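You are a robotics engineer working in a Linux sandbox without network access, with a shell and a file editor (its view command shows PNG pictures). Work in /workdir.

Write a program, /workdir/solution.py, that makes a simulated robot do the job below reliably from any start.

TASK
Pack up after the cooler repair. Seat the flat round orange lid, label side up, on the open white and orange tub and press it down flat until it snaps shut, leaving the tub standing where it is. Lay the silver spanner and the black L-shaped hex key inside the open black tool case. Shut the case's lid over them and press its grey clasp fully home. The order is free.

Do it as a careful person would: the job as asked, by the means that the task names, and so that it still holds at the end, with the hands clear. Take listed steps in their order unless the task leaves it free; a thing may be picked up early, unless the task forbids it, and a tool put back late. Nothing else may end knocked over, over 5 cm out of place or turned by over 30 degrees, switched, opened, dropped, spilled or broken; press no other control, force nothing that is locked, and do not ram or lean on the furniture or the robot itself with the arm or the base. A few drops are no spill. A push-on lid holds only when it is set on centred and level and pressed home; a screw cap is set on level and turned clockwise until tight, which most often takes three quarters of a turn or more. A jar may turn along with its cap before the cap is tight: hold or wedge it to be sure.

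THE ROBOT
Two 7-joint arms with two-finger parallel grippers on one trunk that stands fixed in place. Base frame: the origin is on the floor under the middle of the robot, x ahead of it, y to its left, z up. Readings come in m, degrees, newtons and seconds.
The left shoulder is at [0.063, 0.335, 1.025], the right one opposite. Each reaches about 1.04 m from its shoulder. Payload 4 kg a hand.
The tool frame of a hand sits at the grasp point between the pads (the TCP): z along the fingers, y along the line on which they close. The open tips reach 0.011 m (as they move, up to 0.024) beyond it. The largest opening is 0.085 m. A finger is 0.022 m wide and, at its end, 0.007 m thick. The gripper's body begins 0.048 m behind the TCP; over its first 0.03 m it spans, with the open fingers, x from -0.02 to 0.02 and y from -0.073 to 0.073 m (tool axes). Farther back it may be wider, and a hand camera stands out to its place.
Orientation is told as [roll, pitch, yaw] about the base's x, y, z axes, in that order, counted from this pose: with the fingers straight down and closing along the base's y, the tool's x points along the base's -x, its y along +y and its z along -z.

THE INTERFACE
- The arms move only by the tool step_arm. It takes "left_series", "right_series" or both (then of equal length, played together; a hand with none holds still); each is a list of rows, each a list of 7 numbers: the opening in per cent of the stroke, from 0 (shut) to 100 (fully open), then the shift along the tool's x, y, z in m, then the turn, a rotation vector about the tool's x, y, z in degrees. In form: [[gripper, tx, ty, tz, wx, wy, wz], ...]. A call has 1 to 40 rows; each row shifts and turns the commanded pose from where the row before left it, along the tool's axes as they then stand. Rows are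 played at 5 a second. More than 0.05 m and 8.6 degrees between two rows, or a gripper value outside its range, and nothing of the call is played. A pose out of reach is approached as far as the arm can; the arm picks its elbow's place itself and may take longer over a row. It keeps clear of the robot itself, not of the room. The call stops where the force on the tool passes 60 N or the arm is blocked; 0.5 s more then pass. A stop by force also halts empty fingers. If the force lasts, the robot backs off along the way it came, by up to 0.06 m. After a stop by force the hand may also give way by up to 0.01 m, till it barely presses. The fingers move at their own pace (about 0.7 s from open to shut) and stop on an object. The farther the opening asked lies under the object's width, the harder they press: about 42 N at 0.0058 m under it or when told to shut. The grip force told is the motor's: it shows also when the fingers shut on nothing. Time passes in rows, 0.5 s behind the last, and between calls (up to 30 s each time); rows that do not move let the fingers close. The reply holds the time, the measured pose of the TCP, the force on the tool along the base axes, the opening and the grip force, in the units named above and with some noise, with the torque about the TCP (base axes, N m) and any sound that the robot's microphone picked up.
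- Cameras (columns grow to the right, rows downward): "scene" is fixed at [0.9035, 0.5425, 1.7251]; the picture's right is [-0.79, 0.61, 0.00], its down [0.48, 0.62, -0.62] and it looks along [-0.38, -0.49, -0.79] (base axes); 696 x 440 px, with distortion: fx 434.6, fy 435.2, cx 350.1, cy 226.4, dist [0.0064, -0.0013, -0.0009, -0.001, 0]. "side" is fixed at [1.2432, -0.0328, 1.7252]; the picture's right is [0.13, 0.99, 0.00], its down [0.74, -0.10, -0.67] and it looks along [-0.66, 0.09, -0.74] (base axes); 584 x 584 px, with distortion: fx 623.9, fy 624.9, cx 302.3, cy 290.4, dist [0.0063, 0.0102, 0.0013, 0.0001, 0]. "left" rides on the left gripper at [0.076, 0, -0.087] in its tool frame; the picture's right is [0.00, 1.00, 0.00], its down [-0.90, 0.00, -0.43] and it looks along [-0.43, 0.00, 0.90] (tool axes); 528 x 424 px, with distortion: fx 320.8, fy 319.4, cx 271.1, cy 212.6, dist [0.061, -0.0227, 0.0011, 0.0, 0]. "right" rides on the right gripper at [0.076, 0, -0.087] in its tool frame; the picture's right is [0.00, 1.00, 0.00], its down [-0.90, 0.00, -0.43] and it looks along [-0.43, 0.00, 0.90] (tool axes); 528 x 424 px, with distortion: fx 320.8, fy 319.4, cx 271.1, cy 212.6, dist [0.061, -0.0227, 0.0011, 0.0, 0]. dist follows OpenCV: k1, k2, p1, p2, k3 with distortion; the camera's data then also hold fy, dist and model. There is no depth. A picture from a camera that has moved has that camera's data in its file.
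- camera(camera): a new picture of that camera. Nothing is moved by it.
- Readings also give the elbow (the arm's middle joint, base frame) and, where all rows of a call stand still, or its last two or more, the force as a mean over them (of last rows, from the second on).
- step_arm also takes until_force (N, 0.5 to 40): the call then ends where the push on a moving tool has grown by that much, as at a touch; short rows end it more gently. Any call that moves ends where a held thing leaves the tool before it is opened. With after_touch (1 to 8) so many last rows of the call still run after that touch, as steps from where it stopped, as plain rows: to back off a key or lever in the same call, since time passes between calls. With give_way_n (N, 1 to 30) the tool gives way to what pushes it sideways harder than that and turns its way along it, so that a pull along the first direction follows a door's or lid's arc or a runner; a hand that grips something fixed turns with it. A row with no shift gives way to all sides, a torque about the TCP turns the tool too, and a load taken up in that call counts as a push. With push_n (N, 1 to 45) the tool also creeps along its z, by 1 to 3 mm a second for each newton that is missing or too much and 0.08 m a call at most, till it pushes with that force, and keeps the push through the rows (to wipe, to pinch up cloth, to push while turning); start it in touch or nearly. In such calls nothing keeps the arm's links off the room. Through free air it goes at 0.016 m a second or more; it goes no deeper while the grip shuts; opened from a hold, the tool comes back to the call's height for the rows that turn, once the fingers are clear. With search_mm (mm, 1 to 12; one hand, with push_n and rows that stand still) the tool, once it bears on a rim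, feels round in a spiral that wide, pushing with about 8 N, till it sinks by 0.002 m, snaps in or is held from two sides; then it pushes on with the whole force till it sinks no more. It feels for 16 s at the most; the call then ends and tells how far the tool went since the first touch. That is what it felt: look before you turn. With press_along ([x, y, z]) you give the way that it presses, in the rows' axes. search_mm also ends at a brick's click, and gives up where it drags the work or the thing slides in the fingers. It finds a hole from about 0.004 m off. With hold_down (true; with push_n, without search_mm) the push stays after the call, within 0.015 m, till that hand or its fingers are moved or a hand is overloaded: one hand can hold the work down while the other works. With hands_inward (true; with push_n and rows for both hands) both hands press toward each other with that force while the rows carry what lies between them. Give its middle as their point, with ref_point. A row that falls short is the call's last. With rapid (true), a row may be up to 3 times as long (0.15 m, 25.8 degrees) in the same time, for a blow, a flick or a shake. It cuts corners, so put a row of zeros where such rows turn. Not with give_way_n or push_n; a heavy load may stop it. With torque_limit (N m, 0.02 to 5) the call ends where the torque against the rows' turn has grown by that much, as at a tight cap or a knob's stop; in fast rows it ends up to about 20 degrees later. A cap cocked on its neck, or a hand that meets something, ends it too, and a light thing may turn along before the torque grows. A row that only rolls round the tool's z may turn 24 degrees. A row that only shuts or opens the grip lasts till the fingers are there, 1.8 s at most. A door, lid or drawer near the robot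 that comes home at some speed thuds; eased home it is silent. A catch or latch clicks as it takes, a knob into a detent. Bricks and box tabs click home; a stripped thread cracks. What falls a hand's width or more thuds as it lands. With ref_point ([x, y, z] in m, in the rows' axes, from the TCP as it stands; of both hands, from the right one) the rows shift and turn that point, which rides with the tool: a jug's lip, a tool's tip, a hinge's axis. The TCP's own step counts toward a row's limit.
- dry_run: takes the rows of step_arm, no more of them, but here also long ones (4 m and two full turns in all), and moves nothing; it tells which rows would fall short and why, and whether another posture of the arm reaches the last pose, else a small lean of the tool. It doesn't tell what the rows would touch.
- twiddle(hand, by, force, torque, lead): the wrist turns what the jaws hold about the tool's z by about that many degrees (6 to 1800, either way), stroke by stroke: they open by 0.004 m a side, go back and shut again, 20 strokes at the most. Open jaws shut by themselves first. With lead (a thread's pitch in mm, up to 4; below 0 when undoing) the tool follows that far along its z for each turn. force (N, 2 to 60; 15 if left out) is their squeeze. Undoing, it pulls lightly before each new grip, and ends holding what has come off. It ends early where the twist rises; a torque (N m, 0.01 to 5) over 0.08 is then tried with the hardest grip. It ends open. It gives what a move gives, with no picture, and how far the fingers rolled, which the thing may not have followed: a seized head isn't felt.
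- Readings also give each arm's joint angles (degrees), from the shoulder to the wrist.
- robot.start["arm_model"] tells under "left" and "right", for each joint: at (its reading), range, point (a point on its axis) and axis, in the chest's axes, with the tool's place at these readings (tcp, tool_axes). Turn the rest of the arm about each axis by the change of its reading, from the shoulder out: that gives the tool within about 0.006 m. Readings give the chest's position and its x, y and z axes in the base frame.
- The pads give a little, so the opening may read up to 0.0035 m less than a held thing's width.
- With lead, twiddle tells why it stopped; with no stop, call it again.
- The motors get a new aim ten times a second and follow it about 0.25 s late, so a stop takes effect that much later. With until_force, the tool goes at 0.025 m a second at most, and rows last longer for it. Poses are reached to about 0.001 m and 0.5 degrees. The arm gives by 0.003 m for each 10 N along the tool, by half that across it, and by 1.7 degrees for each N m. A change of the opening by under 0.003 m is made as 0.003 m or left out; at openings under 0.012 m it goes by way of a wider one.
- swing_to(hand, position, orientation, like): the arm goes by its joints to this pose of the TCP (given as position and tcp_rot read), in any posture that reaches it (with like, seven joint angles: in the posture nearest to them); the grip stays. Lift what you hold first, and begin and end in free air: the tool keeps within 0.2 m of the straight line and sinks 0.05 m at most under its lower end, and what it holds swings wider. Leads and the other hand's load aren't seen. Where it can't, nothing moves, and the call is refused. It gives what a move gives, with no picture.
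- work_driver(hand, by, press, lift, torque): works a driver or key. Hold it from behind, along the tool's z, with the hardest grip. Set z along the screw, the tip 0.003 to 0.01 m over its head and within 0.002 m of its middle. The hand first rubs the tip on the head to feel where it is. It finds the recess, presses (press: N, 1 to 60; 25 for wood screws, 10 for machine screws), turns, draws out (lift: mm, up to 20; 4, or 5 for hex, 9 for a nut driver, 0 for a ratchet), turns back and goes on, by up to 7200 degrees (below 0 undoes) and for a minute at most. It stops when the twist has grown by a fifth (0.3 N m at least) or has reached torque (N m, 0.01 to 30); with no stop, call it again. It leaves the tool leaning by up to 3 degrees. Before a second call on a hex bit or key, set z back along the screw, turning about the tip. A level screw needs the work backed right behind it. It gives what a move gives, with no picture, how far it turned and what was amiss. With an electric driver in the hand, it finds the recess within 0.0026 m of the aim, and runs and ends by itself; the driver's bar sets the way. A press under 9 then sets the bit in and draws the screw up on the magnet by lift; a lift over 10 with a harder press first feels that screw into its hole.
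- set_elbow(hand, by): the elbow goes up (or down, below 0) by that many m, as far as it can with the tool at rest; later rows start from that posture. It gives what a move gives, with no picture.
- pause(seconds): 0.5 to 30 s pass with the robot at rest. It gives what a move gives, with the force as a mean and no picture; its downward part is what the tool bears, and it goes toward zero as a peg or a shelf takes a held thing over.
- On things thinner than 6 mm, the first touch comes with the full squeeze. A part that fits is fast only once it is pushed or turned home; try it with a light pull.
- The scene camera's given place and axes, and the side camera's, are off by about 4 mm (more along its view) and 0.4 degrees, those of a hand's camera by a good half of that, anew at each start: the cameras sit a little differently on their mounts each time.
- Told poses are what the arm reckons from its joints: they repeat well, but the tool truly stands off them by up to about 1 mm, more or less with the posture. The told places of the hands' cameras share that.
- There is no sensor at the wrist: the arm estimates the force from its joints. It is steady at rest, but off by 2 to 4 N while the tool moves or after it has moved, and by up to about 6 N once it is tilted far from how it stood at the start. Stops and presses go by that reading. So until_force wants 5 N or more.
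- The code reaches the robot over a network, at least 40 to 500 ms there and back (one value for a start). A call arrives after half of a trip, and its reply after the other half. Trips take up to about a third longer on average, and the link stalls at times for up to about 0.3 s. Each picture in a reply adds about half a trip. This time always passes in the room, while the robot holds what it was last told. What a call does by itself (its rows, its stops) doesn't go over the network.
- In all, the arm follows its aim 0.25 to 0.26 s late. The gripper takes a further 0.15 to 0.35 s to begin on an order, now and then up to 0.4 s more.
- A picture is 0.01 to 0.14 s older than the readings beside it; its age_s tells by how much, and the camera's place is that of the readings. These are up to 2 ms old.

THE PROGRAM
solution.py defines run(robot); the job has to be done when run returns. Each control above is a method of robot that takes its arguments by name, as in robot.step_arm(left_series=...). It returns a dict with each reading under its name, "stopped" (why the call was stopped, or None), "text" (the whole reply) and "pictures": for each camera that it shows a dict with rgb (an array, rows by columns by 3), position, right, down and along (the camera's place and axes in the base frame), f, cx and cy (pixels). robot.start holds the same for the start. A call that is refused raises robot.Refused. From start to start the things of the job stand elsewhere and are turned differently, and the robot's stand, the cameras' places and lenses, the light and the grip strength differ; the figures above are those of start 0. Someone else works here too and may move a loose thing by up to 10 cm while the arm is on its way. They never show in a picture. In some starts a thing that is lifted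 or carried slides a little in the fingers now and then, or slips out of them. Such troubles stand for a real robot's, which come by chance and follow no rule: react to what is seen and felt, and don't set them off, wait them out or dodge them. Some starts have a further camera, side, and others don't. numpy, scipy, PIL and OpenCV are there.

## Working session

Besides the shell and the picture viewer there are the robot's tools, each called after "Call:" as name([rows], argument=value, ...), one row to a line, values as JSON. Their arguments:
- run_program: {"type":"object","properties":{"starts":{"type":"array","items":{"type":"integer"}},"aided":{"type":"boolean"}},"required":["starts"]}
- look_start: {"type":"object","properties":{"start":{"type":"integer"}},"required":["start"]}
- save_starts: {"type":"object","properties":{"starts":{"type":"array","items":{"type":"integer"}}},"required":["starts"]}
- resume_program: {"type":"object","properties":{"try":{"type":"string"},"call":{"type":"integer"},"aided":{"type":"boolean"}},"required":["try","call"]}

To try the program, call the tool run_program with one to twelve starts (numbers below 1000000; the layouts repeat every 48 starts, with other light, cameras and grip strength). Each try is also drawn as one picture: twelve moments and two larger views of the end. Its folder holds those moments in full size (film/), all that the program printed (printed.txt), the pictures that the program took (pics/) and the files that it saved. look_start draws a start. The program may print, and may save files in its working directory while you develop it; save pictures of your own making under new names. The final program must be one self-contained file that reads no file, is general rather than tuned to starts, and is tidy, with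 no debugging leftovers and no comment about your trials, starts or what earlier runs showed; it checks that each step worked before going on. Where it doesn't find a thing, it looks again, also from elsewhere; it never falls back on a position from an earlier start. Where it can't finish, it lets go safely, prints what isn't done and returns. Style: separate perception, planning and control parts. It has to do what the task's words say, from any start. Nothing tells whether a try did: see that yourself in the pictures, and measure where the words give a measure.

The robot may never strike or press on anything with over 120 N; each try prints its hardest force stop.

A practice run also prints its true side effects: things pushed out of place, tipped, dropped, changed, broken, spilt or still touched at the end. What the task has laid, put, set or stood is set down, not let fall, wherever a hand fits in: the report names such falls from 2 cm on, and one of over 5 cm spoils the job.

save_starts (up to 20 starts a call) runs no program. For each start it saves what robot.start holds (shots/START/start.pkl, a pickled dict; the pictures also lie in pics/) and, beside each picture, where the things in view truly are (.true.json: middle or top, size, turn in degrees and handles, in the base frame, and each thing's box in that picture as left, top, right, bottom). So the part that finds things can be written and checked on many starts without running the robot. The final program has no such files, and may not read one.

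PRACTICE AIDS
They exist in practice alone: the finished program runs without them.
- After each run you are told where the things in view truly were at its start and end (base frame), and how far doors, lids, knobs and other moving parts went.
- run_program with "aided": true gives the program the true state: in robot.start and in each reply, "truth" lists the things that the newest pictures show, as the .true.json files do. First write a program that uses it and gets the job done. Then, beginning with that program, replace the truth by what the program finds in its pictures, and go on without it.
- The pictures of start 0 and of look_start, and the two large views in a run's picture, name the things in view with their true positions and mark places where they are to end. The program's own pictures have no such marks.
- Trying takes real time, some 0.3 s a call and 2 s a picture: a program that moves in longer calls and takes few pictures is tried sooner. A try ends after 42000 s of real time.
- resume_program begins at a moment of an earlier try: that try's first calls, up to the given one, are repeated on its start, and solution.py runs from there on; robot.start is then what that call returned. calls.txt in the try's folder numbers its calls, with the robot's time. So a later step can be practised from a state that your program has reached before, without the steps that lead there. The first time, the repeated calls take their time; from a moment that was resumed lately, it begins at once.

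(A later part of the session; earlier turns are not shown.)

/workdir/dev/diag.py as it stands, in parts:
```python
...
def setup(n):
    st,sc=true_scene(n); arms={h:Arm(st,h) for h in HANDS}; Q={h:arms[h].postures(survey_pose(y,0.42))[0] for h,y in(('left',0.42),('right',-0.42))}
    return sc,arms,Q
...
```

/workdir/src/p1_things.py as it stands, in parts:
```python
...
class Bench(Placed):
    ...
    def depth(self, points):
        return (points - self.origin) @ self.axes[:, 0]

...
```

```bash
cd /workdir && cat src/p2*.py
```

```text
# ================================================================ perception

class View:
    """One picture with its camera, and the colour measures that the finders work on.

    The measures are relative to the bench's wood in the same picture, which takes out
    the exposure. Pixels that the robot itself covers are NaN.
    """
    THIN = 3    # masks and silhouettes are worked out on every third pixel

    def __init__(self, picture, robot_balls=np.zeros((0, 4)), shift=np.zeros(3)):
        axes = np.column_stack([picture["right"], picture["down"], picture["along"]])
        self.axes = Rotation.from_matrix(axes).as_matrix()
        self.eye = picture["position"] + self.axes @ shift
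        self.K = np.array([[picture["f"], 0, picture["cx"]],
                           [0, picture.get("fy", picture["f"]), picture["cy"]], [0, 0, 1.0]])
        self.dist = np.array(picture.get("dist", [0] * 5), float)
        rgb = cv2.GaussianBlur(np.asarray(picture["rgb"], np.float32), (0, 0), 0.7)
        self.shape = rgb.shape[:2]
        rows, columns = np.mgrid[:self.shape[0]:self.THIN, :self.shape[1]:self.THIN]
        self.rays = self.rays_through(np.stack([columns, rows], -1))
        rgb[self.full_size(self.covered_by(robot_balls))] = np.nan
        r, g, b = np.moveaxis(rgb, -1, 0)
        wood = (r - b > 0.3 * r + 8) & (r < 2.1 * g)
        tint = (r - b) / (r + b + 10)
        wood_warm, wood_tint, wood_red = 80.0, 0.5, 150.0
        if wood.mean() > 0.02:
            wood_warm, wood_tint, wood_red = (np.percentile(image[wood], 60) for image in (r - b, tint, r))
        self.warm = (r - b) / wood_warm     # near 0 on black, grey and white, glare or not
        self.tint = tint / wood_tint        # likewise, but near 1 on the wood even in deep shadow
        self.bright = r / wood_red
        self.pale = b / wood_red
        self.crimson = (r - 2 * g) / wood_red

    def rays_through(self, pixels):
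        flat = cv2.undistortPoints(pixels.reshape(-1, 1, 2).astype(float), self.K, self.dist)[:, 0]
        rays = np.column_stack([flat, np.ones(len(flat))]) @ self.axes.T
        return (rays / np.linalg.norm(rays, axis=1, keepdims=True)).reshape(*pixels.shape[:-1], 3)

    def covered_by(self, balls):
        to = balls[:, :3] - self.eye
        far = np.linalg.norm(to, axis=1)
        radius = balls[:, 3] + 0.004
        seen = (to @ self.axes[:, 2] > radius) & (far > 1.5 * radius)
        to, far, radius = to[seen], far[seen], radius[seen]
        return (self.rays @ to.T > np.sqrt(far ** 2 - radius ** 2)).any(-1)

    def thinned(self, image):
        return image[::self.THIN, ::self.THIN]

    def full_size(self, mask):
        return np.kron(mask, np.ones((self.THIN, self.THIN), bool))[:self.shape[0], :self.shape[1]]

    def pixels(self, points):
        local = (points - self.eye) @ self.axes
        depth = np.maximum(local[..., 2], 0.01)
        x, y = local[..., 0] / depth, local[..., 1] / depth
        r2 = np.minimum(x * x + y * y, 2.0)
        k1, k2, p1, p2, k3 = self.dist
        gain = 1 + r2 * (k1 + r2 * (k2 + r2 * k3))
        u = x * gain + 2 * p1 * x * y + p2 * (r2 + 2 * x * x)
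        v = y * gain + p1 * (r2 + 2 * y * y) + 2 * p2 * x * y
        return np.stack([self.K[0, 0] * u + self.K[0, 2], self.K[1, 1] * v + self.K[1, 2]], -1)

    def sample(self, image, points):
        """The image's values where these points show."""
        uv = self.pixels(points)
        return ndimage.map_coordinates(image, [uv[..., 1], uv[..., 0]], order=1, cval=np.nan)

    def pixel_size(self, point):
        return np.linalg.norm(point - self.eye) / self.K[0, 0]

    def ground(self, height=0.0):
        """Where the thinned pixels' rays meet the level at this height over the bench."""
        far = (BENCH + height - self.eye[2]) / np.minimum(self.rays[..., 2], -0.05)
        return self.eye + far[..., None] * self.rays

    def silhouette(self, blocks, grow=0.0):
        """The thinned pixels that these blocks cover."""
        mask = np.zeros(self.rays.shape[:2], np.uint8)
        for block in blocks:
            uv = np.clip(self.pixels(block.corners(grow)) / self.THIN, -2000, 2000)
            cv2.fillConvexPoly(mask, cv2.convexHull(np.round(uv * 8).astype(np.int32)), 1, shift=3)
        return mask.view(bool)

    def without(self, image, blocks, grow=0.004):
        """The image with these blocks blanked out."""
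        return np.where(self.full_size(self.silhouette(blocks, grow)), np.nan, image)


def climb(score, start, steps, halvings=3):
    """The parameters near start at which score is highest, and that score."""
    best, value = np.array(start, float), score(np.array(start, float))
    single = [sign * step for step in np.diag(steps) if step.any() for sign in (1, -1)]
    double = [a + b for a, b in itertools.combinations(single, 2) if (a + b).any()]
    for scale in 0.5 ** np.arange(halvings + 1):
        for _ in range(15):
            before = value
            for moves in (single, double):
                for move in moves if value <= before else ():
                    tried = score(best + scale * move)
                    if tried > value:
                        best, value = best + scale * move, tried
            if value <= before:
                break
    return best, value


def agreement(contrast, full):
    """From -1 to 1, how well a contrast bears a shape out; 0 where nothing is seen."""
    return np.tanh(np.nan_to_num(contrast) / full)


def work_area(height, step, around=None, reach=0.16):
    """A level grid of points over the part of the bench that the arms reach, or round a place."""
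    low, high = ((0.2, -0.9), (1.06, 0.72)) if around is None else (around[:2] - reach, around[:2] + reach)
    x, y = np.meshgrid(np.arange(low[0], high[0], step), np.arange(low[1], high[1], step), indexing="ij")
    return np.stack([x, y, np.full_like(x, BENCH + height)], -1)


def peaks(scores, count, apart):
    """Indices of the highest local maxima of a map."""
    tops = np.argwhere(scores == ndimage.maximum_filter(scores, apart))
    return [tuple(i) for i in tops[np.argsort(-scores[tuple(tops.T)])[:count]]]


# ---------------------------------------------------------------- the hands' cameras

CAMERA_PLACE = np.array([0.076, 0.0, -0.086])   # as told, in the tool's axes
CAMERA_AXES = turn((0, 1, 0), -25.5) @ yawed(90)

Mount = namedtuple("Mount", "shift quality")    # how far a camera sits off its told place, in its own axes

# Edges of an open finger that show against the scene: from, to, outward direction, number of points.
FINGER_EDGES = (((0.01, 0.043, 0.011), (0.01, 0.047, 0.011), (0.7, 0, 0.7), 5),
                ((0.007, 0.0425, 0.011), (-0.007, 0.0425, 0.011), (0, -0.7, 0.7), 8),
                ((-0.01, 0.0425, 0.008), (-0.01, 0.0425, -0.017), (-0.7, -0.7, 0), 10))


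def find_mount(picture):
    """Where a hand's camera truly sits, from where the hand's own open fingers show in its picture."""
    view = View(picture)
    light = np.log(view.bright + 0.1)
    points = np.vstack([np.linspace(a, b, count) for a, b, _, count in FINGER_EDGES])
    outward = np.vstack([[out] * count for _, _, out, count in FINGER_EDGES])
    points, outward = (np.vstack([x, x * (1, -1, 1)]) @ CAMERA_AXES for x in (points - CAMERA_PLACE, outward))
    mount = Mount(np.zeros(3), 0.0)
    for gap in (0.003, 0.0015, 0.0007):
        def score(shift):
            probes = np.stack([points - gap * outward, points + gap * outward]) - shift
            finger, behind = view.sample(light, view.eye + probes @ view.axes.T)
            return agreement(behind - finger, 0.7).mean()

        mount = Mount(*climb(score, mount.shift, [gap] * 3, 2))
    return mount


# ---------------------------------------------------------------- bench and cooler

def find_border(views, origin, inward, span, offsets, tilts):
    """The straight border of the wood: its offset from origin along inward, its tilt, its quality."""
    along = np.arange(*span, 0.01)[:, None]

    def score(offset, tilt):
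        normal = yawed(tilt) @ inward
        line = origin + offset * inward + along * np.cross(UP, normal)
        total = 0.0
        for view in views:
            gap = 2 * view.pixel_size(origin + offset * inward) * normal
            wood, floor, far = view.sample(view.warm, np.stack([line + gap, line - gap, line - 8 * gap]))
            total += np.sum(agreement(wood - np.fmax(floor, far), 0.3))
        return total / len(along)

    start = max(itertools.product(offsets, tilts), key=lambda x: score(*x))
    (offset, tilt), quality = climb(lambda x: score(*x), start, (0.002, 0.5))
    return offset, tilt, quality


def find_bench(views):
    x, yaw, quality = find_border(views, on_bench(0, 0), heading(0), (-0.6, 0.6),
                                  np.arange(0.15, 0.7, 0.004), range(-6, 7, 2))
    if quality < 0.25:
        return None
    front = Placed(x, 0, yaw)
    end, _, quality = find_border(views, front.origin, -front.axes[:, 1], (0.02, 0.5),
                                  np.arange(-0.9, -0.3, 0.004), [0])
    return Bench(*front.at(0, -end if quality > 0.25 else 0.9, 0)[:2], yaw)


def find_bench_edge(view, bench, near):
    """The bench, with its front edge measured anew beside a place."""
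    inward = bench.axes[:, 0]
    foot = on_bench(*(near - bench.depth(near) * inward)[:2])
    offset, _, quality = find_border([view], foot, inward, (-0.15, 0.15), np.arange(-0.016, 0.017, 0.001), [0])
    return Bench(*bench.at(offset, 0, 0)[:2], bench.yaw) if quality > 0.2 else bench


def fit_silhouette(views, evidence, shape, starts, steps):
    """The parameters for which shape's blocks cover the most evidence in all views."""
    def score(x):
        blocks = shape(x)
        return sum(weights[view.silhouette(blocks)].sum() for view, weights in zip(views, evidence))

    likely = sorted(starts, key=score, reverse=True)[:6]
    return max((climb(score, x, steps) for x in likely), key=lambda fit: fit[1])[0]


def find_cooler(views, bench):
    evidence, red_points = [], []
    for view in views:
        coloured = np.clip(2 * view.thinned(view.warm) - 0.6, 0, 1)
        weights = np.nan_to_num(coloured * np.clip(view.thinned(view.crimson) / 0.12, -1, 1))
        weights *= bench.holds(view.ground())
        evidence.append(weights)
        red_points.append(view.ground(0.05)[weights > 0.6])
    red_points = np.vstack(red_points)
    if len(red_points) < 100:
        return None
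    x, y, _ = np.median(red_points, axis=0)
    starts = itertools.product(x + np.arange(-0.06, 0.25, 0.06), y + np.arange(-0.24, 0.25, 0.06),
                               range(-90, 90, 15))
    return Cooler(*fit_silhouette(views, evidence, lambda p: [Cooler(*p).red_part()], starts, (0.03, 0.03, 6)))


# ---------------------------------------------------------------- tool case

def case_evidence(view, bench):
    """For each thinned pixel: 1 if it is black as the case is, -1 if it is wood."""
    black = np.clip(np.minimum(0.42 - view.thinned(view.warm), 0.7 - view.thinned(view.tint)) / 0.15, -1, 1)
    too_pale = np.clip((view.thinned(view.pale) - 0.75) / 0.1, 0, 1)
    black = np.where(black > 0, black * (1 - too_pale) * bench.holds(view.ground()), black)
    return np.nan_to_num(black)


def block_outline(view, block, spacing):
    """Points on those edges of a block that bound it in the picture, and the outward direction at each."""
    points, outward = [np.zeros((0, 3))], [np.zeros((0, 3))]
    eye = (view.eye - block.centre) @ block.axes
    for along in range(3):
        i, j = (along + 1) % 3, (along + 2) % 3
        length = block.half[along] - spacing
        for a, b in itertools.product((1, -1), repeat=2):
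            if length > 0 and (a * eye[i] > block.half[i]) != (b * eye[j] > block.half[j]):
                off = a * block.half[i] * block.axes[:, i] + b * block.half[j] * block.axes[:, j]
                spots = np.linspace(-length, length, int(2 * length / spacing) + 1)
                normal = unit(np.cross(block.axes[:, along], view.eye - block.centre - off))
                points.append(block.centre + off + np.outer(spots, block.axes[:, along]))
                outward.append(np.tile(normal * np.sign(normal @ off), (len(spots), 1)))
    return np.vstack(points), np.vstack(outward)


def outline_agreement(view, tint, block, spacing, gap):
    """How well the picture shows something grey inside the block's outline, and wood outside."""
    points, outward = block_outline(view, block, spacing)
    inside, outside = view.sample(tint, np.stack([points - gap * outward, points + gap * outward]))
    return agreement(outside - inside, 0.5).sum()


def fit_case_outline(views, case):
    """The case moved a little, so that its edges meet those in the pictures; and how well they do."""
    tints = [view.without(view.tint, [case.lid()] if case.opening else [], 0.006) for view in views]
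    pose = (*case.origin[:2], case.yaw)
    for gap in (0.008, 0.004, 0.002):
        def score(p):
            moved = Case(*p, case.opening)
            met = sum(outline_agreement(view, tint, block, spacing, max(gap, 1.5 * view.pixel_size(case.origin)))
                      for view, tint in zip(views, tints) for block, spacing in moved.outlined())
            return met - (moved.moved_from(case) / 0.01) ** 2

        pose, quality = climb(score, pose, (gap, gap, 300 * gap), 2)
    return Case(*pose, case.opening), quality


def find_case(views, bench, others, last=None, lid_known=False):
    """The case and how its lid stands. It is sought near its last place, if there is one."""
    evidence = []
    for view in views:
        weights = case_evidence(view, bench)
        evidence.append(np.where(view.silhouette(others), np.minimum(weights, 0), weights))
    if last is None:
        dark = np.vstack([view.ground(0.03)[ndimage.binary_erosion(weights > 0.5, iterations=4)]
                          for view, weights in zip(views, evidence)])
        if len(dark) < 50:
            return None
        centre, yaws = np.median(dark, axis=0), range(0, 360, 20)
    else:
        centre, yaws = last.origin, last.yaw + np.array([-25, 0, 25])

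    def covered(case):
        return np.concatenate([weights[view.silhouette(case.shell())] for view, weights in zip(views, evidence)])

    def fit(opening, free):
        def case_at(p):
            return Case(*p[:3], np.clip(p[3], *Case.STAYS_OPEN) if free else opening)

        shifts = np.arange(-0.1, 0.11, 0.05)
        starts = itertools.product(centre[0] + shifts, centre[1] + shifts, yaws, [opening])
        return case_at(fit_silhouette(views, evidence, lambda p: case_at(p).shell(), starts, (0.02, 0.02, 8, 6 * free)))

    if lid_known:
        case, quality = fit_case_outline(views, fit(last.opening, False))
        unmoved, unmoved_quality = fit_case_outline(views, last)
        if unmoved_quality > 0.7 * quality and covered(unmoved).sum() > 0.85 * covered(case).sum():
            case = unmoved
    else:
        was_shut = last is not None and last.opening == 0
        case = max(fit(95, True), fit(0, False),
                   key=lambda found: covered(found).sum() * (1.08 if (found.opening == 0) == was_shut else 1))
        case, _ = fit_case_outline(views, case)
    black = covered(case)
    return case if black.sum() > max(250, (0.6 if lid_known else 0.8) * np.abs(black).sum()) else None


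# ---------------------------------------------------------------- round things

RING = heading(np.arange(0, 360, 10))


def label_agreement(view, centres):
    """How well the picture shows the lid's white label, with orange round it, at these centres."""
    gap = 1.5 * view.pixel_size(centres.reshape(-1, 3).mean(0))
    rings = centres[..., None, :] + RING * np.array([LABEL_RADIUS - gap, LABEL_RADIUS + gap]).reshape(
        2, *[1] * (centres.ndim + 1))
    inside, outside = view.sample(view.pale - 0.5 * view.warm, rings)
    return agreement(inside - outside, 0.5).mean(-1)


def rim_agreement(view, centres):
    """How well the picture shows the tub's white rim, against the wood or against the paste."""
    gap = 1.3 * view.pixel_size(centres.reshape(-1, 3).mean(0))
    radii = np.array([TUB_RADIUS - gap, TUB_RADIUS + gap, TUB_RADIUS - 0.002 + gap, TUB_RADIUS - 0.002 - gap])
    rim, wood, wall, paste = view.sample(view.pale, centres[..., None, :] + RING * radii.reshape(
        4, *[1] * (centres.ndim + 1)))
    facing = RING @ unit(view.eye - centres.reshape(-1, 3).mean(0)) > 0.25
    return agreement(np.where(facing, wall - paste, rim - wood), 0.25).mean(-1)


def find_circle(view, agree, radius, height, accept, around=None):
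    """The best place at this height for a round thing that accept bears out, and its quality."""
    step = 0.004
    grid = work_area(height, step, around)
    edges = np.nan_to_num(np.hypot(*np.gradient(view.sample(view.pale, grid))))
    ring = cv2.circle(np.zeros((35, 35), np.float32), (17, 17), int(round(radius / step)), 1)
    votes = cv2.filter2D(np.minimum(edges, 0.1).astype(np.float32), -1, ring)
    found = [(on_bench(0, 0, height), 0.0)]
    for centre in itertools.islice(filter(accept, (grid[index] for index in peaks(votes, 80, 5))), 6):
        place, quality = climb(lambda p: agree(view, on_bench(*p, height)), centre[:2], (0.003, 0.003), 4)
        if accept(on_bench(*place, height)):
            found.append((on_bench(*place, height), quality))
    return max(found, key=lambda sighting: sighting[1])


def disc_mean(view, image, centre, radii):
    values = view.sample(image, centre + RING * np.reshape(radii, (-1, 1, 1)))
    return np.nanmean(values) if np.isfinite(values).mean() > 0.4 else np.nan


def has_room(scene, centre):
    """Whether a tub or lid can stand here; the cooler has round stickers."""
    return scene.cooler is None or scene.cooler.red_part().distance(centre) > 0.045


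def best_sighting(sightings, least):
    thing, quality = max(sightings, key=lambda sighting: sighting[1])
    return thing if quality > least else None


def find_lid(views, scene, heights=(LID_HEIGHT, LID_ON_TUB), around=None):
    """The middle of the orange lid's top, at that of these heights over the bench which fits its size."""
    def sighting(view, height):
        def accept(centre):
            return (has_room(scene, centre)
                    and disc_mean(view, view.pale, centre, [0.02, 0.03]) > 0.7
                    and disc_mean(view, view.warm, centre, [0.02, 0.03]) < 0.6
                    and disc_mean(view, view.warm, centre, [0.047, 0.052]) > 0.55)

        return find_circle(view, label_agreement, LABEL_RADIUS, height, accept, around)

    return best_sighting(itertools.starmap(sighting, itertools.product(views, heights)), 0.45)


def find_tub(views, scene):
    """The middle of the open tub's rim."""
    def sighting(view):
        def accept(centre):
            return (has_room(scene, centre)
                    and disc_mean(view, view.warm, centre, [0.015, 0.025, 0.035]) > 0.5
                    and disc_mean(view, view.bright, centre, [0.015, 0.03, 0.045]) > 0.95)

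        return find_circle(view, rim_agreement, TUB_RADIUS, TUB_HEIGHT, accept)

    return best_sighting(map(sighting, views), 0.45)


def looks_unchanged(before, after, thing, hiding):
    """Whether two pictures from one place show the same where a thing stood and is not hidden."""
    change = after.thinned(after.tint - before.tint)[after.silhouette([thing]) & ~after.silhouette(hiding, 0.002)]
    change = np.abs(change[np.isfinite(change)])
    return len(change) < 10 or np.mean(change > 0.45) < 0.25


def find_clutter(views, bench, known):
    """Other grey things that stand on the bench, as low cylinders."""
    step, height = 0.005, 0.03
    grid = work_area(height, step)
    warmth = np.array([view.sample(view.without(view.warm, known, 0.015), grid) for view in views])
    grey = (np.nan_to_num(warmth).max(0) < 0.42) & np.isfinite(warmth).any(0) & bench.holds(grid - (0.03, -0.03, 0))
    labels, count = ndimage.label(ndimage.binary_opening(grey, np.ones((9, 9))))
    blocks = []
    for index in range(1, count + 1):
        (x, y), radius = cv2.minEnclosingCircle(grid[labels == index][:, :2].astype(np.float32))
        blocks.append(upright_cylinder(on_bench(x, y), radius + step, 0.05))
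    return blocks


# ---------------------------------------------------------------- tools

def tool_probes(kind):
    """Triples of points (on the tool, and off it on two sides) in its own axes, with their weights."""
    triples, weights = [], []
    for a, b, width in kind.bars:
        a, b = np.array([*a, 0]), np.array([*b, 0])
        across = (width / 2 + 0.0045) * np.cross(UP, unit(b - a))
        if kind is SPANNER:
            a, b = 0.72 * a, 0.72 * b
        spots = np.linspace(a, b, int(np.linalg.norm(b - a) / 0.007) + 2)
        triples += [(p, p + across, p - across) for p in spots]
        weights += [np.sqrt(np.linalg.norm(b - a)) / len(spots)] * len(spots)
    for place, yaw in kind.ends:
        end, out = np.array([*place, 0]), heading(yaw)
        depths = (0.019, 0.023) if kind is SPANNER else (0.003, 0.008)
        for inside, outside in zip(depths, (0.004, 0.012)):
            triples.append((end - inside * out, end + outside * out, end + outside * out))
            weights.append(0.035)
    return np.array(triples), np.array(weights) / sum(weights)


def tool_contrast(view, kind, in_case):
    """An image in which this kind of tool is darker than what it lies on."""
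    if in_case:
        return np.log(view.bright + 0.05) * (-1.0 if kind is SPANNER else 2.0)
    warm = np.log(np.maximum(view.warm, 0) + 0.3)
    if kind is SPANNER:
        return warm - 0.7 * np.log(view.pale + 0.1)
    return warm + np.log(view.bright + 0.1)


def find_tool(views, kind, scene, around=None, in_case=False):
    """The tool, lying on the open bench or on the floor of the case."""
    level = Case.FLOOR if in_case else 0.0
    step, height = 0.002, level + kind.thickness / 2
    triples, weights = tool_probes(kind)
    grid = work_area(height, step, around)
    sides = (1,) if kind is SPANNER else (1, -1)

    def quality(values, full):
        return agreement(np.minimum(values[..., 1], values[..., 2]) - values[..., 0], full) @ weights

    def sighting(view):
        if in_case:
            image = view.without(tool_contrast(view, kind, True), [scene.case.lid()])
            image[~view.full_size(view.silhouette([scene.case.floor()]))] = np.nan
        else:
            image = view.without(tool_contrast(view, kind, False), scene.standing())
            image[~view.full_size(scene.bench.holds(view.ground()))] = np.nan
        top = view.sample(image, grid)
        if np.isnan(top).all():
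            return None, 0.0
        filled = np.nan_to_num(top, nan=np.nanmedian(top))
        groove = ndimage.grey_closing(filled, size=11) - filled
        groove[np.isnan(top) | (filled > ndimage.minimum_filter(filled, 3) + 0.1)] = 0
        spots = np.argwhere(groove > max(0.15, np.partition(groove.ravel(), -1500)[-1500]))
        if not len(spots):
            return None, 0.0
        rough = []
        for side, yaw in itertools.product(sides, range(0, 360 if len(sides) > 1 else 180, 4)):
            offsets = np.round((triples * (1, side, 0)) @ yawed(yaw).T / step).astype(int)
            rows = np.clip(spots[:, 0, None, None] + offsets[..., 0], 0, top.shape[0] - 1)
            columns = np.clip(spots[:, 1, None, None] + offsets[..., 1], 0, top.shape[1] - 1)
            scores = quality(top[rows, columns], 0.25)
            rough.append((scores.max(), side, yaw, tuple(spots[scores.argmax()])))
        fits = []
        for _, side, yaw, spot in sorted(rough, reverse=True)[:4]:
            def seen(p):
                return view.sample(image, on_bench(p[0], p[1], height) + (triples * (1, side, 0)) @ yawed(p[2]).T)

            pose, _ = climb(lambda p: quality(seen(p), 1.0), (*grid[spot][:2], yaw), (0.002, 0.002, 2))
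            fits.append((Tool(kind, *pose, side < 0, level), quality(seen(pose), 0.25)))
        return max(fits, key=lambda fit: fit[1])

    return best_sighting(map(sighting, views), 0.65)
```

```bash
cd /workdir && cat dev/trace.py dev/diag.py dev/ed.py dev/sum.py; ls; ls runs 2>/dev/null | tail -20; nproc; free -g
```

```text
# ---- development tracing
import json as _json, pickle as _pickle, time as _time, traceback as _tb, sys as _sys
_log=open('trace.txt','w'); _views=[]; _T={}; _n=[0]
def _where():
    return '<'.join([f.name for f in _tb.extract_stack()[:-2] if f.name not in('play','follow','run','<module>','attempt','_run','_run_code','_run_module_as_main')][::-1][:3])
def _brief(reply):
    o=''
    for t in reply.get('truth',[]):
        k=t['name']+(' body' if t['name']=='tool case' and 'top' not in t else ''); v=[t.get(x) for x in('centre','yaw','tilt','now') if x in t]
        if k not in _T or str(_T[k][0])!=str(v): o+=f' | {k[-9:]} {v}'.replace(', ',' ')
        _T[k]=(v,t)
    return o
_note=Body.note
def _traced_note(self,reply):
    old=self.readings; _note(self,reply); _n[0]+=1
    h=max(HANDS,key=lambda h:np.abs(np.subtract(reply[h+'_joint angles'],old[h+'_joint angles'])).sum()+1000*abs(reply[h+'_grip_width']-old[h+'_grip_width']))
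    print(_n[0],f"{reply['clock']:.0f}",_where(),h[0],reply[h+'_position'],'F',reply[h+'_wrist_force'],'w',reply[h+'_grip_width'],(reply['stopped'] or '')[:70],re.findall(r'heard: .*',reply['text']) or '',_brief(reply),file=_log,flush=True)
Body.note=_traced_note
_vinit=View.__init__
def _traced_view(self,camera):
    real=self.robot; got=[]
    class Spy:
        Refused=real.Refused
        def camera(s,**k): got.append(real.camera(**k)); return got[0]
    def init(v,picture,*a): _vinit(v,picture,*a); got[1:]=a[:1]
    self.robot=Spy(); View.__init__=init
    try: v=_view(self,camera)
    finally: self.robot=real; View.__init__=_vinit
    _n[0]+=1; print(_n[0],'VIEW',len(_views),camera,_where(),_brief(got[0]),file=_log,flush=True)
    _views.append(dict(call=_n[0],camera=camera,where=_where(),balls=got[1],eye=v.eye,truth={k:x[1] for k,x in _T.items()},seen=[t['name'] for t in got[0].get('truth',[])])); _pickle.dump(_views,open('views.pkl','wb'))
    return v
_view=Body.view; Body.view=_traced_view
def _show(x):
    if isinstance(x,Placed): return f"{x.origin[:2].round(4)} {wrapped(x.yaw):.1f} {getattr(x,'opening','')}"
    if isinstance(x,Mount): return f'{(x.shift*1000).round(1)} {x.quality:.2f}'
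    if isinstance(x,Option): return f"{x.hand} {x.cost:.2f} "+str({k:np.round(v,2).tolist() for k,v in vars(x).items() if k in('leans','lean','side','back','tip')})
    return str(np.round(x,4)) if isinstance(x,np.ndarray) else str(x)[:80]
def _spy(name):
    f=globals()[name]
    def g(*a,**k):
        t=_time.process_time(); r=f(*a,**k); print('     ',name,_show(r),f'{_time.process_time()-t:.1f}s',file=_log,flush=True); return r
    globals()[name]=g
for _f in [n for n in list(globals()) if n.startswith(('find_','plan_')) and n not in('find_border','find_circle')]: _spy(_f)
def _plain(x):
    if isinstance(x,(Placed,Block,Scene)): return ('obj',type(x).__name__,_plain(vars(x)))
    if isinstance(x,ToolKind): return ('kind',x.name)
    if isinstance(x,dict): return ('dict',[(_plain(k),_plain(v)) for k,v in x.items()])
    if isinstance(x,list): return [_plain(v) for v in x]
    return x
_withdraw=Station.withdraw; _dumps=[]
def _traced_withdraw(self):
    print('      SETBACK',len(_dumps),_sys.exc_info()[1],file=_log,flush=True)
    _dumps.append((_plain(self.scene),{h:self.body.posture(h) for h in HANDS})); _pickle.dump(_dumps,open('scenes.pkl','wb')); _withdraw(self)
Station.withdraw=_traced_withdraw
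exec(open('/workdir/dev/lib.py').read())
from collections import Counter
def setup(n):
    st,sc=true_scene(n); arms={h:Arm(st,h) for h in HANDS}; Q={h:arms[h].postures(survey_pose(y,0.42))[0] for h,y in(('left',0.42),('right',-0.42))}
    return sc,arms,Q
def worst(P,o):
    balls,touching=loaded_hand(o.opening,o.load); B=carried(balls,traced(o.poses)); res=[]
    for name,block in P.blocks.items():
        if name in o.ignores: continue
        d=block.distance(B[...,:3])-B[...,3]-block.margin
        if name in o.touches: d[:,:touching]=9
        i=np.unravel_index(d.argmin(),d.shape); res.append((d.min(),name,f'{i[0]}/{len(d)}',tuple(balls[i[1]].round(3).tolist())))
    oa=P.other_arm(o.hand); f=B.reshape(-1,4); res.append(((cdist(f[:,:3],oa[:,:3])-f[:,3:]-oa[:,3]).min()-0.015,'other arm','',''))
    return min(res)
def why(P,opts,show=3,maxn=30):
    C=Counter(); near=[]; ok=[]; sm=9
    for o in opts:
        s=P.arms[o.hand].stretch(o.poses); sm=min(sm,s.max())
        if s.max()>P.LONGEST: C['far']+=1; continue
        if s.min()<P.SHORTEST: C['near']+=1; continue
        w=worst(P,o)
        if w[0]<=0: C[w[1]]+=1; near.append((round(w[0],4),*w[1:],o.hand,{k:v for k,v in vars(o).items() if k in('leans','lean','side','way') and k!='way' or k=='way' and len(v)==2})); continue
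        ok.append(o)
    ok.sort(key=lambda o:o.cost)
    for o in ok[:maxn]:
        oa=P.other_arm(o.hand)
        if not P.find_postures(o,oa): C['postures']+=1
        elif o.route is not None and not P.find_route(o,oa): C['route']+=1
        else: C['OK']+=1
    print('  ',dict(C),'least stretch %.3f'%sm)
    if not C['OK']:
        for x in sorted(near,key=lambda x:-x[0])[:show]: print('     ',x)
    return ok
def unplain(x):
    if isinstance(x,tuple) and x[0]=='obj': o=object.__new__(globals()[x[1]]); vars(o).update(unplain(x[2])); return o
    if isinstance(x,tuple) and x[0]=='kind': return {k.name:k for k in TOOLS}[x[1]]
    if isinstance(x,tuple) and x[0]=='dict': return {unplain(k):unplain(v) for k,v in x[1]}
    if isinstance(x,list): return [unplain(v) for v in x]
    return x
def dumped(run,i):
    sc,Q=pickle.load(open(f'/workdir/runs/{run}/scenes.pkl','rb'))[i]; sc=unplain(sc); st=pickle.load(open(f'/workdir/shots/{int(run.split("start")[1])%48}/start.pkl','rb'))
    return sc,Planner({h:Arm(st,h) for h in HANDS},sc,Q)
def sub(part,old,new,count=1):
    import glob
    p=glob.glob(f'/workdir/src/{part}_*.py')[0] if len(part)==2 else part; s=open(p).read()
    assert s.count(old)>=1,('missing',old); assert count!=1 or s.count(old)==1,('many',old)
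    open(p,'w').write(s.replace(old,new))
import sys,glob,re
for d in sorted(glob.glob(f'/workdir/runs/{sys.argv[1]}_start*'),key=lambda d:int(d.split('start')[1])):
    T=open(d+'/trace.txt').read().splitlines(); print('==',d.split('/')[-1],[l.split('find_mount')[1].strip()[:-5] for l in T if 'find_mount' in l][:2])
    for i,l in enumerate(T):
        if re.search(r"heard: (click|snap)|blocked|left the tool",l): print('  ',re.sub(r'<\w+','',l.split('|')[0])[:150])
dev
last.sh
mk.sh
mont.py
pics
runs
shots
solution.py
src
start0
summ.py
tmp
021_start1
021_start19
021_start8
022_start1
023_start0
024_start0
024_start1
024_start19
024_start8
025_start10
025_start2
025_start3
025_start4
025_start5
025_start6
025_start7
025_start9
026_start2
027_start2
027_start3
2
               total        used        free      shared  buff/cache   available
Mem:               3           0           3           0           0           3
Swap:              0           0           0
```

```bash
cd /workdir && cat dev/lib.py; grep -h "in case" runs/02*/printed.txt runs/01*/printed.txt | sort | uniq -c | sort -rn | head -40; cat > dev/t_lay.py <<'E'
exec(open('/workdir/dev/diag.py').read())
for n in range(36):
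    sc,arms,Q=setup(n); c=sc.case
    print(n,c.origin[:2].round(2),round(c.yaw%360),round(c.opening),'depth %.2f'%sc.bench.depth(c.origin),[((t.origin-c.origin)@c.axes)[:2].round(2).tolist()+[round(float(sc.bench.depth(t.origin)),2)] for t in sc.tools.values()],len(sc.clutter))
print(np.degrees(arms['left'].low),np.degrees(arms['left'].high))
E
python3 dev/t_lay.py
```

```text
import glob,json,pickle,time,sys,os,warnings
def source(parts='p0 p1 p2 p3'):
    return ''.join(open(glob.glob(f'/workdir/src/{p}_*.py')[0]).read() for p in parts.split())
exec(source())
def picture(f):
    d=json.load(open(f.replace('.png','.json'))); d['rgb']=cv2.imread(f)[...,::-1].copy(); return d
def hand_view(f,opening=0.085):
    d=picture(f); A=np.column_stack([d['right'],d['down'],d['along']]); C=np.array([[0,1,0],[-0.903,0,-0.43],[-0.43,0,0.903]]).T
    R=A@C.T; p=np.array(d['position'])-R@[0.076,0,-0.087]
    v=View(d,carried(hand_balls(opening),[Pose(p,R)])[0]); v.rgb=d['rgb']; return v
def draw(v,blocks=(),pts=(),s=1):
    im=cv2.resize(v.rgb[...,::-1].copy(),None,fx=s,fy=s); m=np.isnan(v.warm); m=cv2.resize(m.astype(np.uint8),None,fx=s,fy=s)>0; im[m]=im[m]//2+(60,0,0)
    for b in blocks:
        uv=(v.pixels(b.corners())+0.5)*s-0.5; cv2.polylines(im,[cv2.convexHull(np.round(np.clip(uv,-3000,3000)*8).astype(np.int32))],True,(0,255,0),1,cv2.LINE_AA,3)
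    for P in pts:
        for u in (v.pixels(np.atleast_2d(P))+0.5)*s-0.5: cv2.circle(im,tuple(np.round(np.clip(u,-3000,3000)*8).astype(int).tolist()),8,(255,255,0),-1,cv2.LINE_AA,3)
    return im
def true_case(T):
    L=T['tool case lid']; f=np.cross([0,0,1],L['axis']); yaw=yaw_of(f)
    if 'tool case clasp' in T: yaw=yaw_of(np.array(T['tool case clasp']['pivot'])-L['pivot'])
    c=np.array(L['pivot'])+0.101*heading(yaw); return Case(c[0],c[1],yaw,L['now'])
def wrap(a,m=360): return (a+m/2)%m-m/2
sys.path.insert(0,'/workdir/dev')
from lay import layout
def true_scene(n):
    T=layout(n); st=pickle.load(open(f'/workdir/shots/{n}/start.pkl','rb')); sc=Scene()
    V=[View(st['pictures'][c],np.zeros((0,4))) for c in st['pictures'] if c not in HANDS]
    if 'lid' in T: lid=np.array(T['lid']['centre'])
    else: lid=max((on_bench(x,y,LID_HEIGHT) for x in np.arange(0.37,0.58,0.05) for y in(0.22,0.27,0.32)),key=lambda c:max(climb(lambda p:label_agreement(v,c+[*p,0]),(0,0),(0.004,0.004),1)[1] for v in V))
    lid[2]=BENCH+LID_HEIGHT; sc.lid=lid; sc.bench=Bench(lid[0]-0.09,lid[1]+0.33,0); sc.cooler=Cooler(*(sc.bench.origin[:2]+[0.606,-0.935]),16)
    sc.case=true_case(T); sc.tub=on_bench(*T['hand cleaner tub']['centre'][:2],TUB_HEIGHT); sc.clutter=[upright_cylinder(on_bench(lid[0]+0.41,lid[1]+0.09),0.07,0.05)]
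    for k in(SPANNER,HEX_KEY):
        t=T[k.name]; c=np.array(t['centre'])+(yawed(t['yaw'])@[0.007,-0.0155,0] if k is HEX_KEY else 0); sc.tools[k]=Tool(k,c[0],c[1],t['yaw'])
    return st,sc
      2 in case: spanner [-0.003 -0.001  0.   ]
      1 in case: spanner [0.009 0.015 0.   ]
      1 in case: spanner [0.004 0.001 0.   ]
      1 in case: spanner [-0.002  0.007  0.   ]
      1 in case: spanner [-0.    -0.004  0.   ]
      1 in case: spanner [-0.    -0.002  0.   ]
      1 in case: spanner [ 0.004 -0.001  0.   ]
      1 in case: spanner [ 0.002 -0.002  0.   ]
      1 in case: spanner [ 0.001 -0.002  0.   ]
      1 in case: spanner [ 0.    -0.002  0.   ]
      1 in case: hex key [0.003 0.003 0.   ]
      1 in case: hex key [0.002 0.005 0.   ]
      1 in case: hex key [0.002 0.003 0.   ]
      1 in case: hex key [0.002 0.002 0.   ]
      1 in case: hex key [0.001 0.003 0.   ]
      1 in case: hex key [-0.003  0.001  0.   ]
      1 in case: hex key [-0.001  0.002  0.   ]
      1 in case: hex key [-0.  0.  0.]
      1 in case: hex key [ 0.004 -0.001  0.   ]
      1 in case: hex key [ 0.    -0.006  0.   ]
0 [0.65 0.1 ] 287 92 depth 0.17 [[0.4, -0.03, 0.25], [0.33, -0.17, 0.1]] 1
1 [0.83 0.07] 249 92 depth 0.35 [[0.57, 0.12, 0.26], [0.44, -0.1, 0.1]] 1
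2 [ 0.58 -0.09] 350 92 depth 0.10 [[0.33, -0.32, 0.36], [0.23, -0.17, 0.3]] 1
3 [0.59 0.04] 80 92 depth 0.11 [[-0.17, -0.21, 0.29], [-0.34, -0.11, 0.16]] 1
4 [0.54 0.05] 337 105 depth 0.11 [[0.28, -0.19, 0.3], [0.36, -0.37, 0.31]] 1
5 [ 0.62 -0.09] 96 92 depth 0.19 [[-0.34, -0.0, 0.23], [-0.17, 0.05, 0.16]] 1
6 [ 0.75 -0.  ] 91 92 depth 0.32 [[-0.43, 0.05, 0.28], [-0.38, 0.21, 0.11]] 1
7 [0.67 0.  ] 155 92 depth 0.24 [[-0.22, 0.19, 0.36], [-0.06, 0.28, 0.18]] 1
8 [0.73 0.1 ] 1 92 depth 0.30 [[-0.28, -0.43, 0.03], [-0.17, -0.45, 0.14]] 1
9 [0.53 0.03] 212 92 depth 0.15 [[0.23, 0.36, 0.15], [0.24, 0.23, 0.07]] 1
10 [0.73 0.03] 357 92 depth 0.30 [[-0.09, -0.52, 0.18], [-0.11, -0.38, 0.16]] 1
11 [0.52 0.04] 70 92 depth 0.14 [[-0.39, -0.23, 0.22], [-0.48, -0.12, 0.08]] 1
12 [0.55 0.01] 89 92 depth 0.12 [[-0.47, -0.09, 0.2], [-0.19, 0.02, 0.1]] 1
13 [0.69 0.  ] 121 92 depth 0.26 [[-0.27, 0.25, 0.18], [-0.14, 0.23, 0.14]] 1
14 [ 0.62 -0.07] 294 92 depth 0.24 [[0.39, -0.13, 0.28], [0.17, -0.25, 0.08]] 1
15 [0.79 0.11] 324 92 depth 0.36 [[0.16, -0.3, 0.32], [0.13, -0.66, 0.08]] 1
16 [0.78 0.05] 269 92 depth 0.35 [[0.48, -0.12, 0.23], [0.31, -0.07, 0.27]] 1
17 [0.54 0.08] 14 92 depth 0.11 [[0.07, -0.48, 0.29], [-0.17, -0.46, 0.05]] 1
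18 [ 0.66 -0.16] 191 92 depth 0.23 [[0.0, 0.43, 0.32], [0.2, 0.39, 0.12]] 1
19 [0.56 0.05] 141 92 depth 0.13 [[-0.35, 0.27, 0.23], [-0.42, 0.13, 0.37]] 1
20 [ 0.56 -0.04] 340 105 depth 0.13 [[0.18, -0.25, 0.22], [0.19, -0.5, 0.14]] 1
21 [ 0.61 -0.14] 182 92 depth 0.13 [[-0.15, 0.26, 0.3], [0.09, 0.39, 0.06]] 1
22 [ 0.66 -0.08] 70 92 depth 0.23 [[-0.4, -0.13, 0.21], [-0.18, -0.06, 0.22]] 1
23 [0.67 0.06] 237 92 depth 0.29 [[0.46, 0.18, 0.19], [0.29, 0.24, 0.32]] 1
24 [ 0.63 -0.04] 152 92 depth 0.15 [[-0.27, 0.16, 0.32], [-0.08, 0.27, 0.09]] 1
25 [0.77 0.08] 73 92 depth 0.34 [[-0.34, 0.01, 0.23], [-0.48, -0.03, 0.22]] 1
26 [ 0.65 -0.11] 271 92 depth 0.17 [[0.39, 0.05, 0.23], [0.47, -0.08, 0.09]] 1
27 [0.52 0.04] 273 92 depth 0.14 [[0.5, 0.12, 0.29], [0.45, -0.01, 0.16]] 1
28 [ 0.54 -0.1 ] 7 92 depth 0.11 [[0.21, -0.36, 0.36], [-0.06, -0.38, 0.1]] 1
29 [0.52 0.07] 309 92 depth 0.24 [[0.48, -0.3, 0.31], [0.14, -0.22, 0.15]] 1
30 [ 0.64 -0.02] 356 92 depth 0.16 [[-0.04, -0.32, 0.1], [0.13, -0.3, 0.26]] 1
31 [ 0.56 -0.04] 273 105 depth 0.13 [[0.27, 0.18, 0.32], [0.51, 0.05, 0.21]] 1
32 [0.77 0.1 ] 357 92 depth 0.34 [[-0.27, -0.26, 0.05], [-0.07, -0.3, 0.25]] 1
33 [ 0.65 -0.05] 273 92 depth 0.17 [[0.42, 0.1, 0.29], [0.37, -0.04, 0.14]] 1
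34 [ 0.58 -0.1 ] 14 92 depth 0.15 [[0.16, -0.11, 0.33], [-0.03, -0.45, 0.23]] 1
35 [0.71 0.04] 248 92 depth 0.28 [[0.41, 0.26, 0.37], [0.41, -0.02, 0.11]] 1
[-175. -126. -175.    2. -175. -117. -175.] [175. 126. 175. 145. 175. 117. 175.]
```

```bash
cd /workdir && for r in 024_start0 024_start19 027_start3 016_start0; do echo "== $r"; grep -n -B3 -A6 -E "slipped|left the tool|not in the fingers" runs/$r/trace.txt | grep -E "spanner|hex key|SETBACK|left the" | cut -c1-260; done
```

```text
== 024_start0
52-34 80 grip<pick_tool<transfer_tool r [0.5773, -0.2591, 0.9065] F [-1.2, -1.9, 8.5] w 0.0059    | hex key [[0.576 -0.242 0.883] -22.0 0]
53:35 82 move<pick_tool<transfer_tool r [0.5761, -0.2589, 0.9357] F [-0.2, -0.6, -0.7] w 0.0 stopped in row 5 (right hand): the held thing left the tool; the comma   | hex key [[0.569 -0.225 0.882] -6.0 0]
== 024_start19
24-14 43 grip<pick_tool<transfer_tool r [0.6636, -0.3795, 0.9048] F [-1.4, 0.0, 5.6] w 0.0115    | spanner [[0.662 -0.379 0.883] 30.0 1]
25-15 45 move<pick_tool<transfer_tool r [0.6628, -0.3809, 0.9341] F [0.0, -1.0, -1.0] w 0.0115    | spanner [[0.661 -0.381 0.913] 29.0 1]
26-16 46 move<pick_tool<transfer_tool r [0.6631, -0.3813, 1.015] F [-0.9, -0.2, -3.0] w 0.0115    | spanner [[0.662 -0.381 0.993] 29.0 1]
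27:17 48 swing<travel<go r [0.6591, -0.3804, 1.0456] F [-1.0, -0.3, 0.3] w 0.0 stopped (right hand): the held thing left the tool; the commanded pose ['heard: thud']  | spanner [[0.664 -0.376 0.883] 33.0 1]
46-29 74 grip<pick_tool<transfer_tool r [0.6625, -0.3715, 0.9048] F [-2.1, -1.7, 5.7] w 0.0115    | spanner [[0.661 -0.372 0.883] 34.0 1]
47-30 75 move<pick_tool<transfer_tool r [0.6621, -0.3734, 0.9335] F [-0.7, 1.1, -4.7] w 0.0115    | spanner [[0.661 -0.373 0.912] 34.0 1]
48:31 77 move<pick_tool<transfer_tool r [0.6619, -0.3727, 1.0134] F [-1.0, 1.6, -1.2] w 0.0 stopped in row 5 (right hand): the held thing left the tool; the comma   | spanner [[0.663 -0.372 0.883] 36.0 1]
116-77 183 grip<pick_tool<transfer_tool r [0.7032, -0.3117, 0.9049] F [-1.2, 0.0, 5.7] w 0.006    | hex key [[0.688 -0.317 0.882] 88.0 0]
117-78 185 move<pick_tool<transfer_tool r [0.7025, -0.312, 0.9341] F [0.7, -0.1, -2.2] w 0.006    | hex key [[0.687 -0.318 0.912] 88.0 0]
118-79 187 move<pick_tool<transfer_tool r [0.7033, -0.3118, 1.0138] F [-0.1, -0.3, -3.1] w 0.006    | hex key [[0.688 -0.318 0.991] 88.0 1]
119:80 189 swing<travel<go r [0.6481, -0.2736, 1.184] F [-2.4, -0.4, 2.4] w 0.0 stopped (right hand): the held thing left the tool; the commanded pose ['heard: thud']  | hex key [[0.593 -0.312 0.882] 157.0 0]
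== 027_start3
60-37 85 grip<pick_tool<transfer_tool r [0.6398, -0.3123, 0.904] F [0.3, 0.7, 6.1] w 0.006    | hex key [[0.625 -0.303 0.883] 28.0 0]
61-38 87 move<pick_tool<transfer_tool r [0.6396, -0.3133, 0.9343] F [1.3, -0.6, -1.9] w 0.006    | hex key [[0.624 -0.304 0.913] 28.0 0]
62-39 89 move<pick_tool<transfer_tool r [0.6398, -0.3132, 1.0144] F [0.5, -1.8, -1.0] w 0.0    | hex key [[0.628 -0.311 0.988] 34.0 91]
63:40 90 swing<travel<go r [0.6399, -0.3131, 1.0141] F [0.3, -1.5, -1.3] w 0.0 stopped (right hand): the held thing left the tool; the commanded pose ['heard: thud']  | hex key [[0.64 -0.345 0.882] -63.0 180]
64:      SETBACK 0 the right arm was stopped: stopped (right hand): the held thing left the tool; the commanded pose is now the measured one
83-52 113 move<pick_tool<transfer_tool r [0.6557, -0.3442, 0.9349] F [0.6, -1.3, -0.8] w 0.006    | hex key [[0.639 -0.345 0.913] -63.0 180]
84-53 114 move<pick_tool<transfer_tool r [0.6561, -0.3446, 1.0144] F [0.7, -0.5, -1.2] w 0.006    | hex key [[0.64 -0.345 0.993] -63.0 180]
85:54 118 swing<travel<go r [0.5567, -0.1403, 1.2088] F [-1.3, 1.4, 2.2] w 0.0 stopped (right hand): the held thing left the tool; the commanded pose ['heard: thud']  | hex key [[0.52 -0.138 0.882] 74.0 0]
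86:      SETBACK 1 the right arm was stopped: stopped (right hand): the held thing left the tool; the commanded pose is now the measured one
138-87 182 move<pick_tool<transfer_tool r [0.5367, -0.1374, 0.9357] F [-0.1, 1.0, 0.8] w 0.006    | hex key [[0.52 -0.139 0.912] 74.0 0]
139:88 184 move<pick_tool<transfer_tool r [0.5251, -0.1764, 1.0078] F [-0.4, 0.8, -0.3] w 0.0 stopped in row 5 (right hand): the held thing left the tool; the comma   | hex key [[0.399 -0.234 0.283] -35.0 76]
140:      SETBACK 3 the right hand was stopped: stopped in row 5 (right hand): the held thing left the tool; the commanded pose is now the measured one
141-89 187 grip<travel<go r [0.5251, -0.1764, 1.0077] F [-0.4, 0.8, -0.3] w 0.0853    | hex key [[0.501 -0.025 0.002] -20.0 0]
== 016_start0
24-14 35 move<pick_tool<stow_tool r [0.731, -0.286, 0.9371] F [0.4, -1.6, -1.5] w 0.0115    | spanner [[0.729 -0.285 0.913] 25.0 1]
25-15 37 move<pick_tool<stow_tool r [0.6988, -0.3011, 1.0106] F [1.2, -2.4, -0.6] w 0.0112    | spanner [[0.698 -0.3 0.985] 25.0 2]
26:16 42 move<travel<go r [0.6374, 0.0262, 1.0324] F [-1.0, -0.8, -0.2] w 0.0 stopped in row 19 (right hand): the held thing left the tool; the comm ['heard: thud']  | spanner [[0.697 -0.104 0.883] 15.0 179]
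69-45 97 grip<pick_tool<stow_tool r [0.5843, -0.2614, 0.9099] F [-1.5, -0.3, 8.5] w 0.0    | hex key [[0.575 -0.241 0.883] -22.0 0]
70:46 98 move<pick_tool<stow_tool r [0.5834, -0.2618, 0.9264] F [-0.3, -0.7, -0.3] w 0.0 stopped in row 3 (right hand): the held thing left the tool; the comma   | hex key [[0.575 -0.241 0.882] -22.0 0]
```

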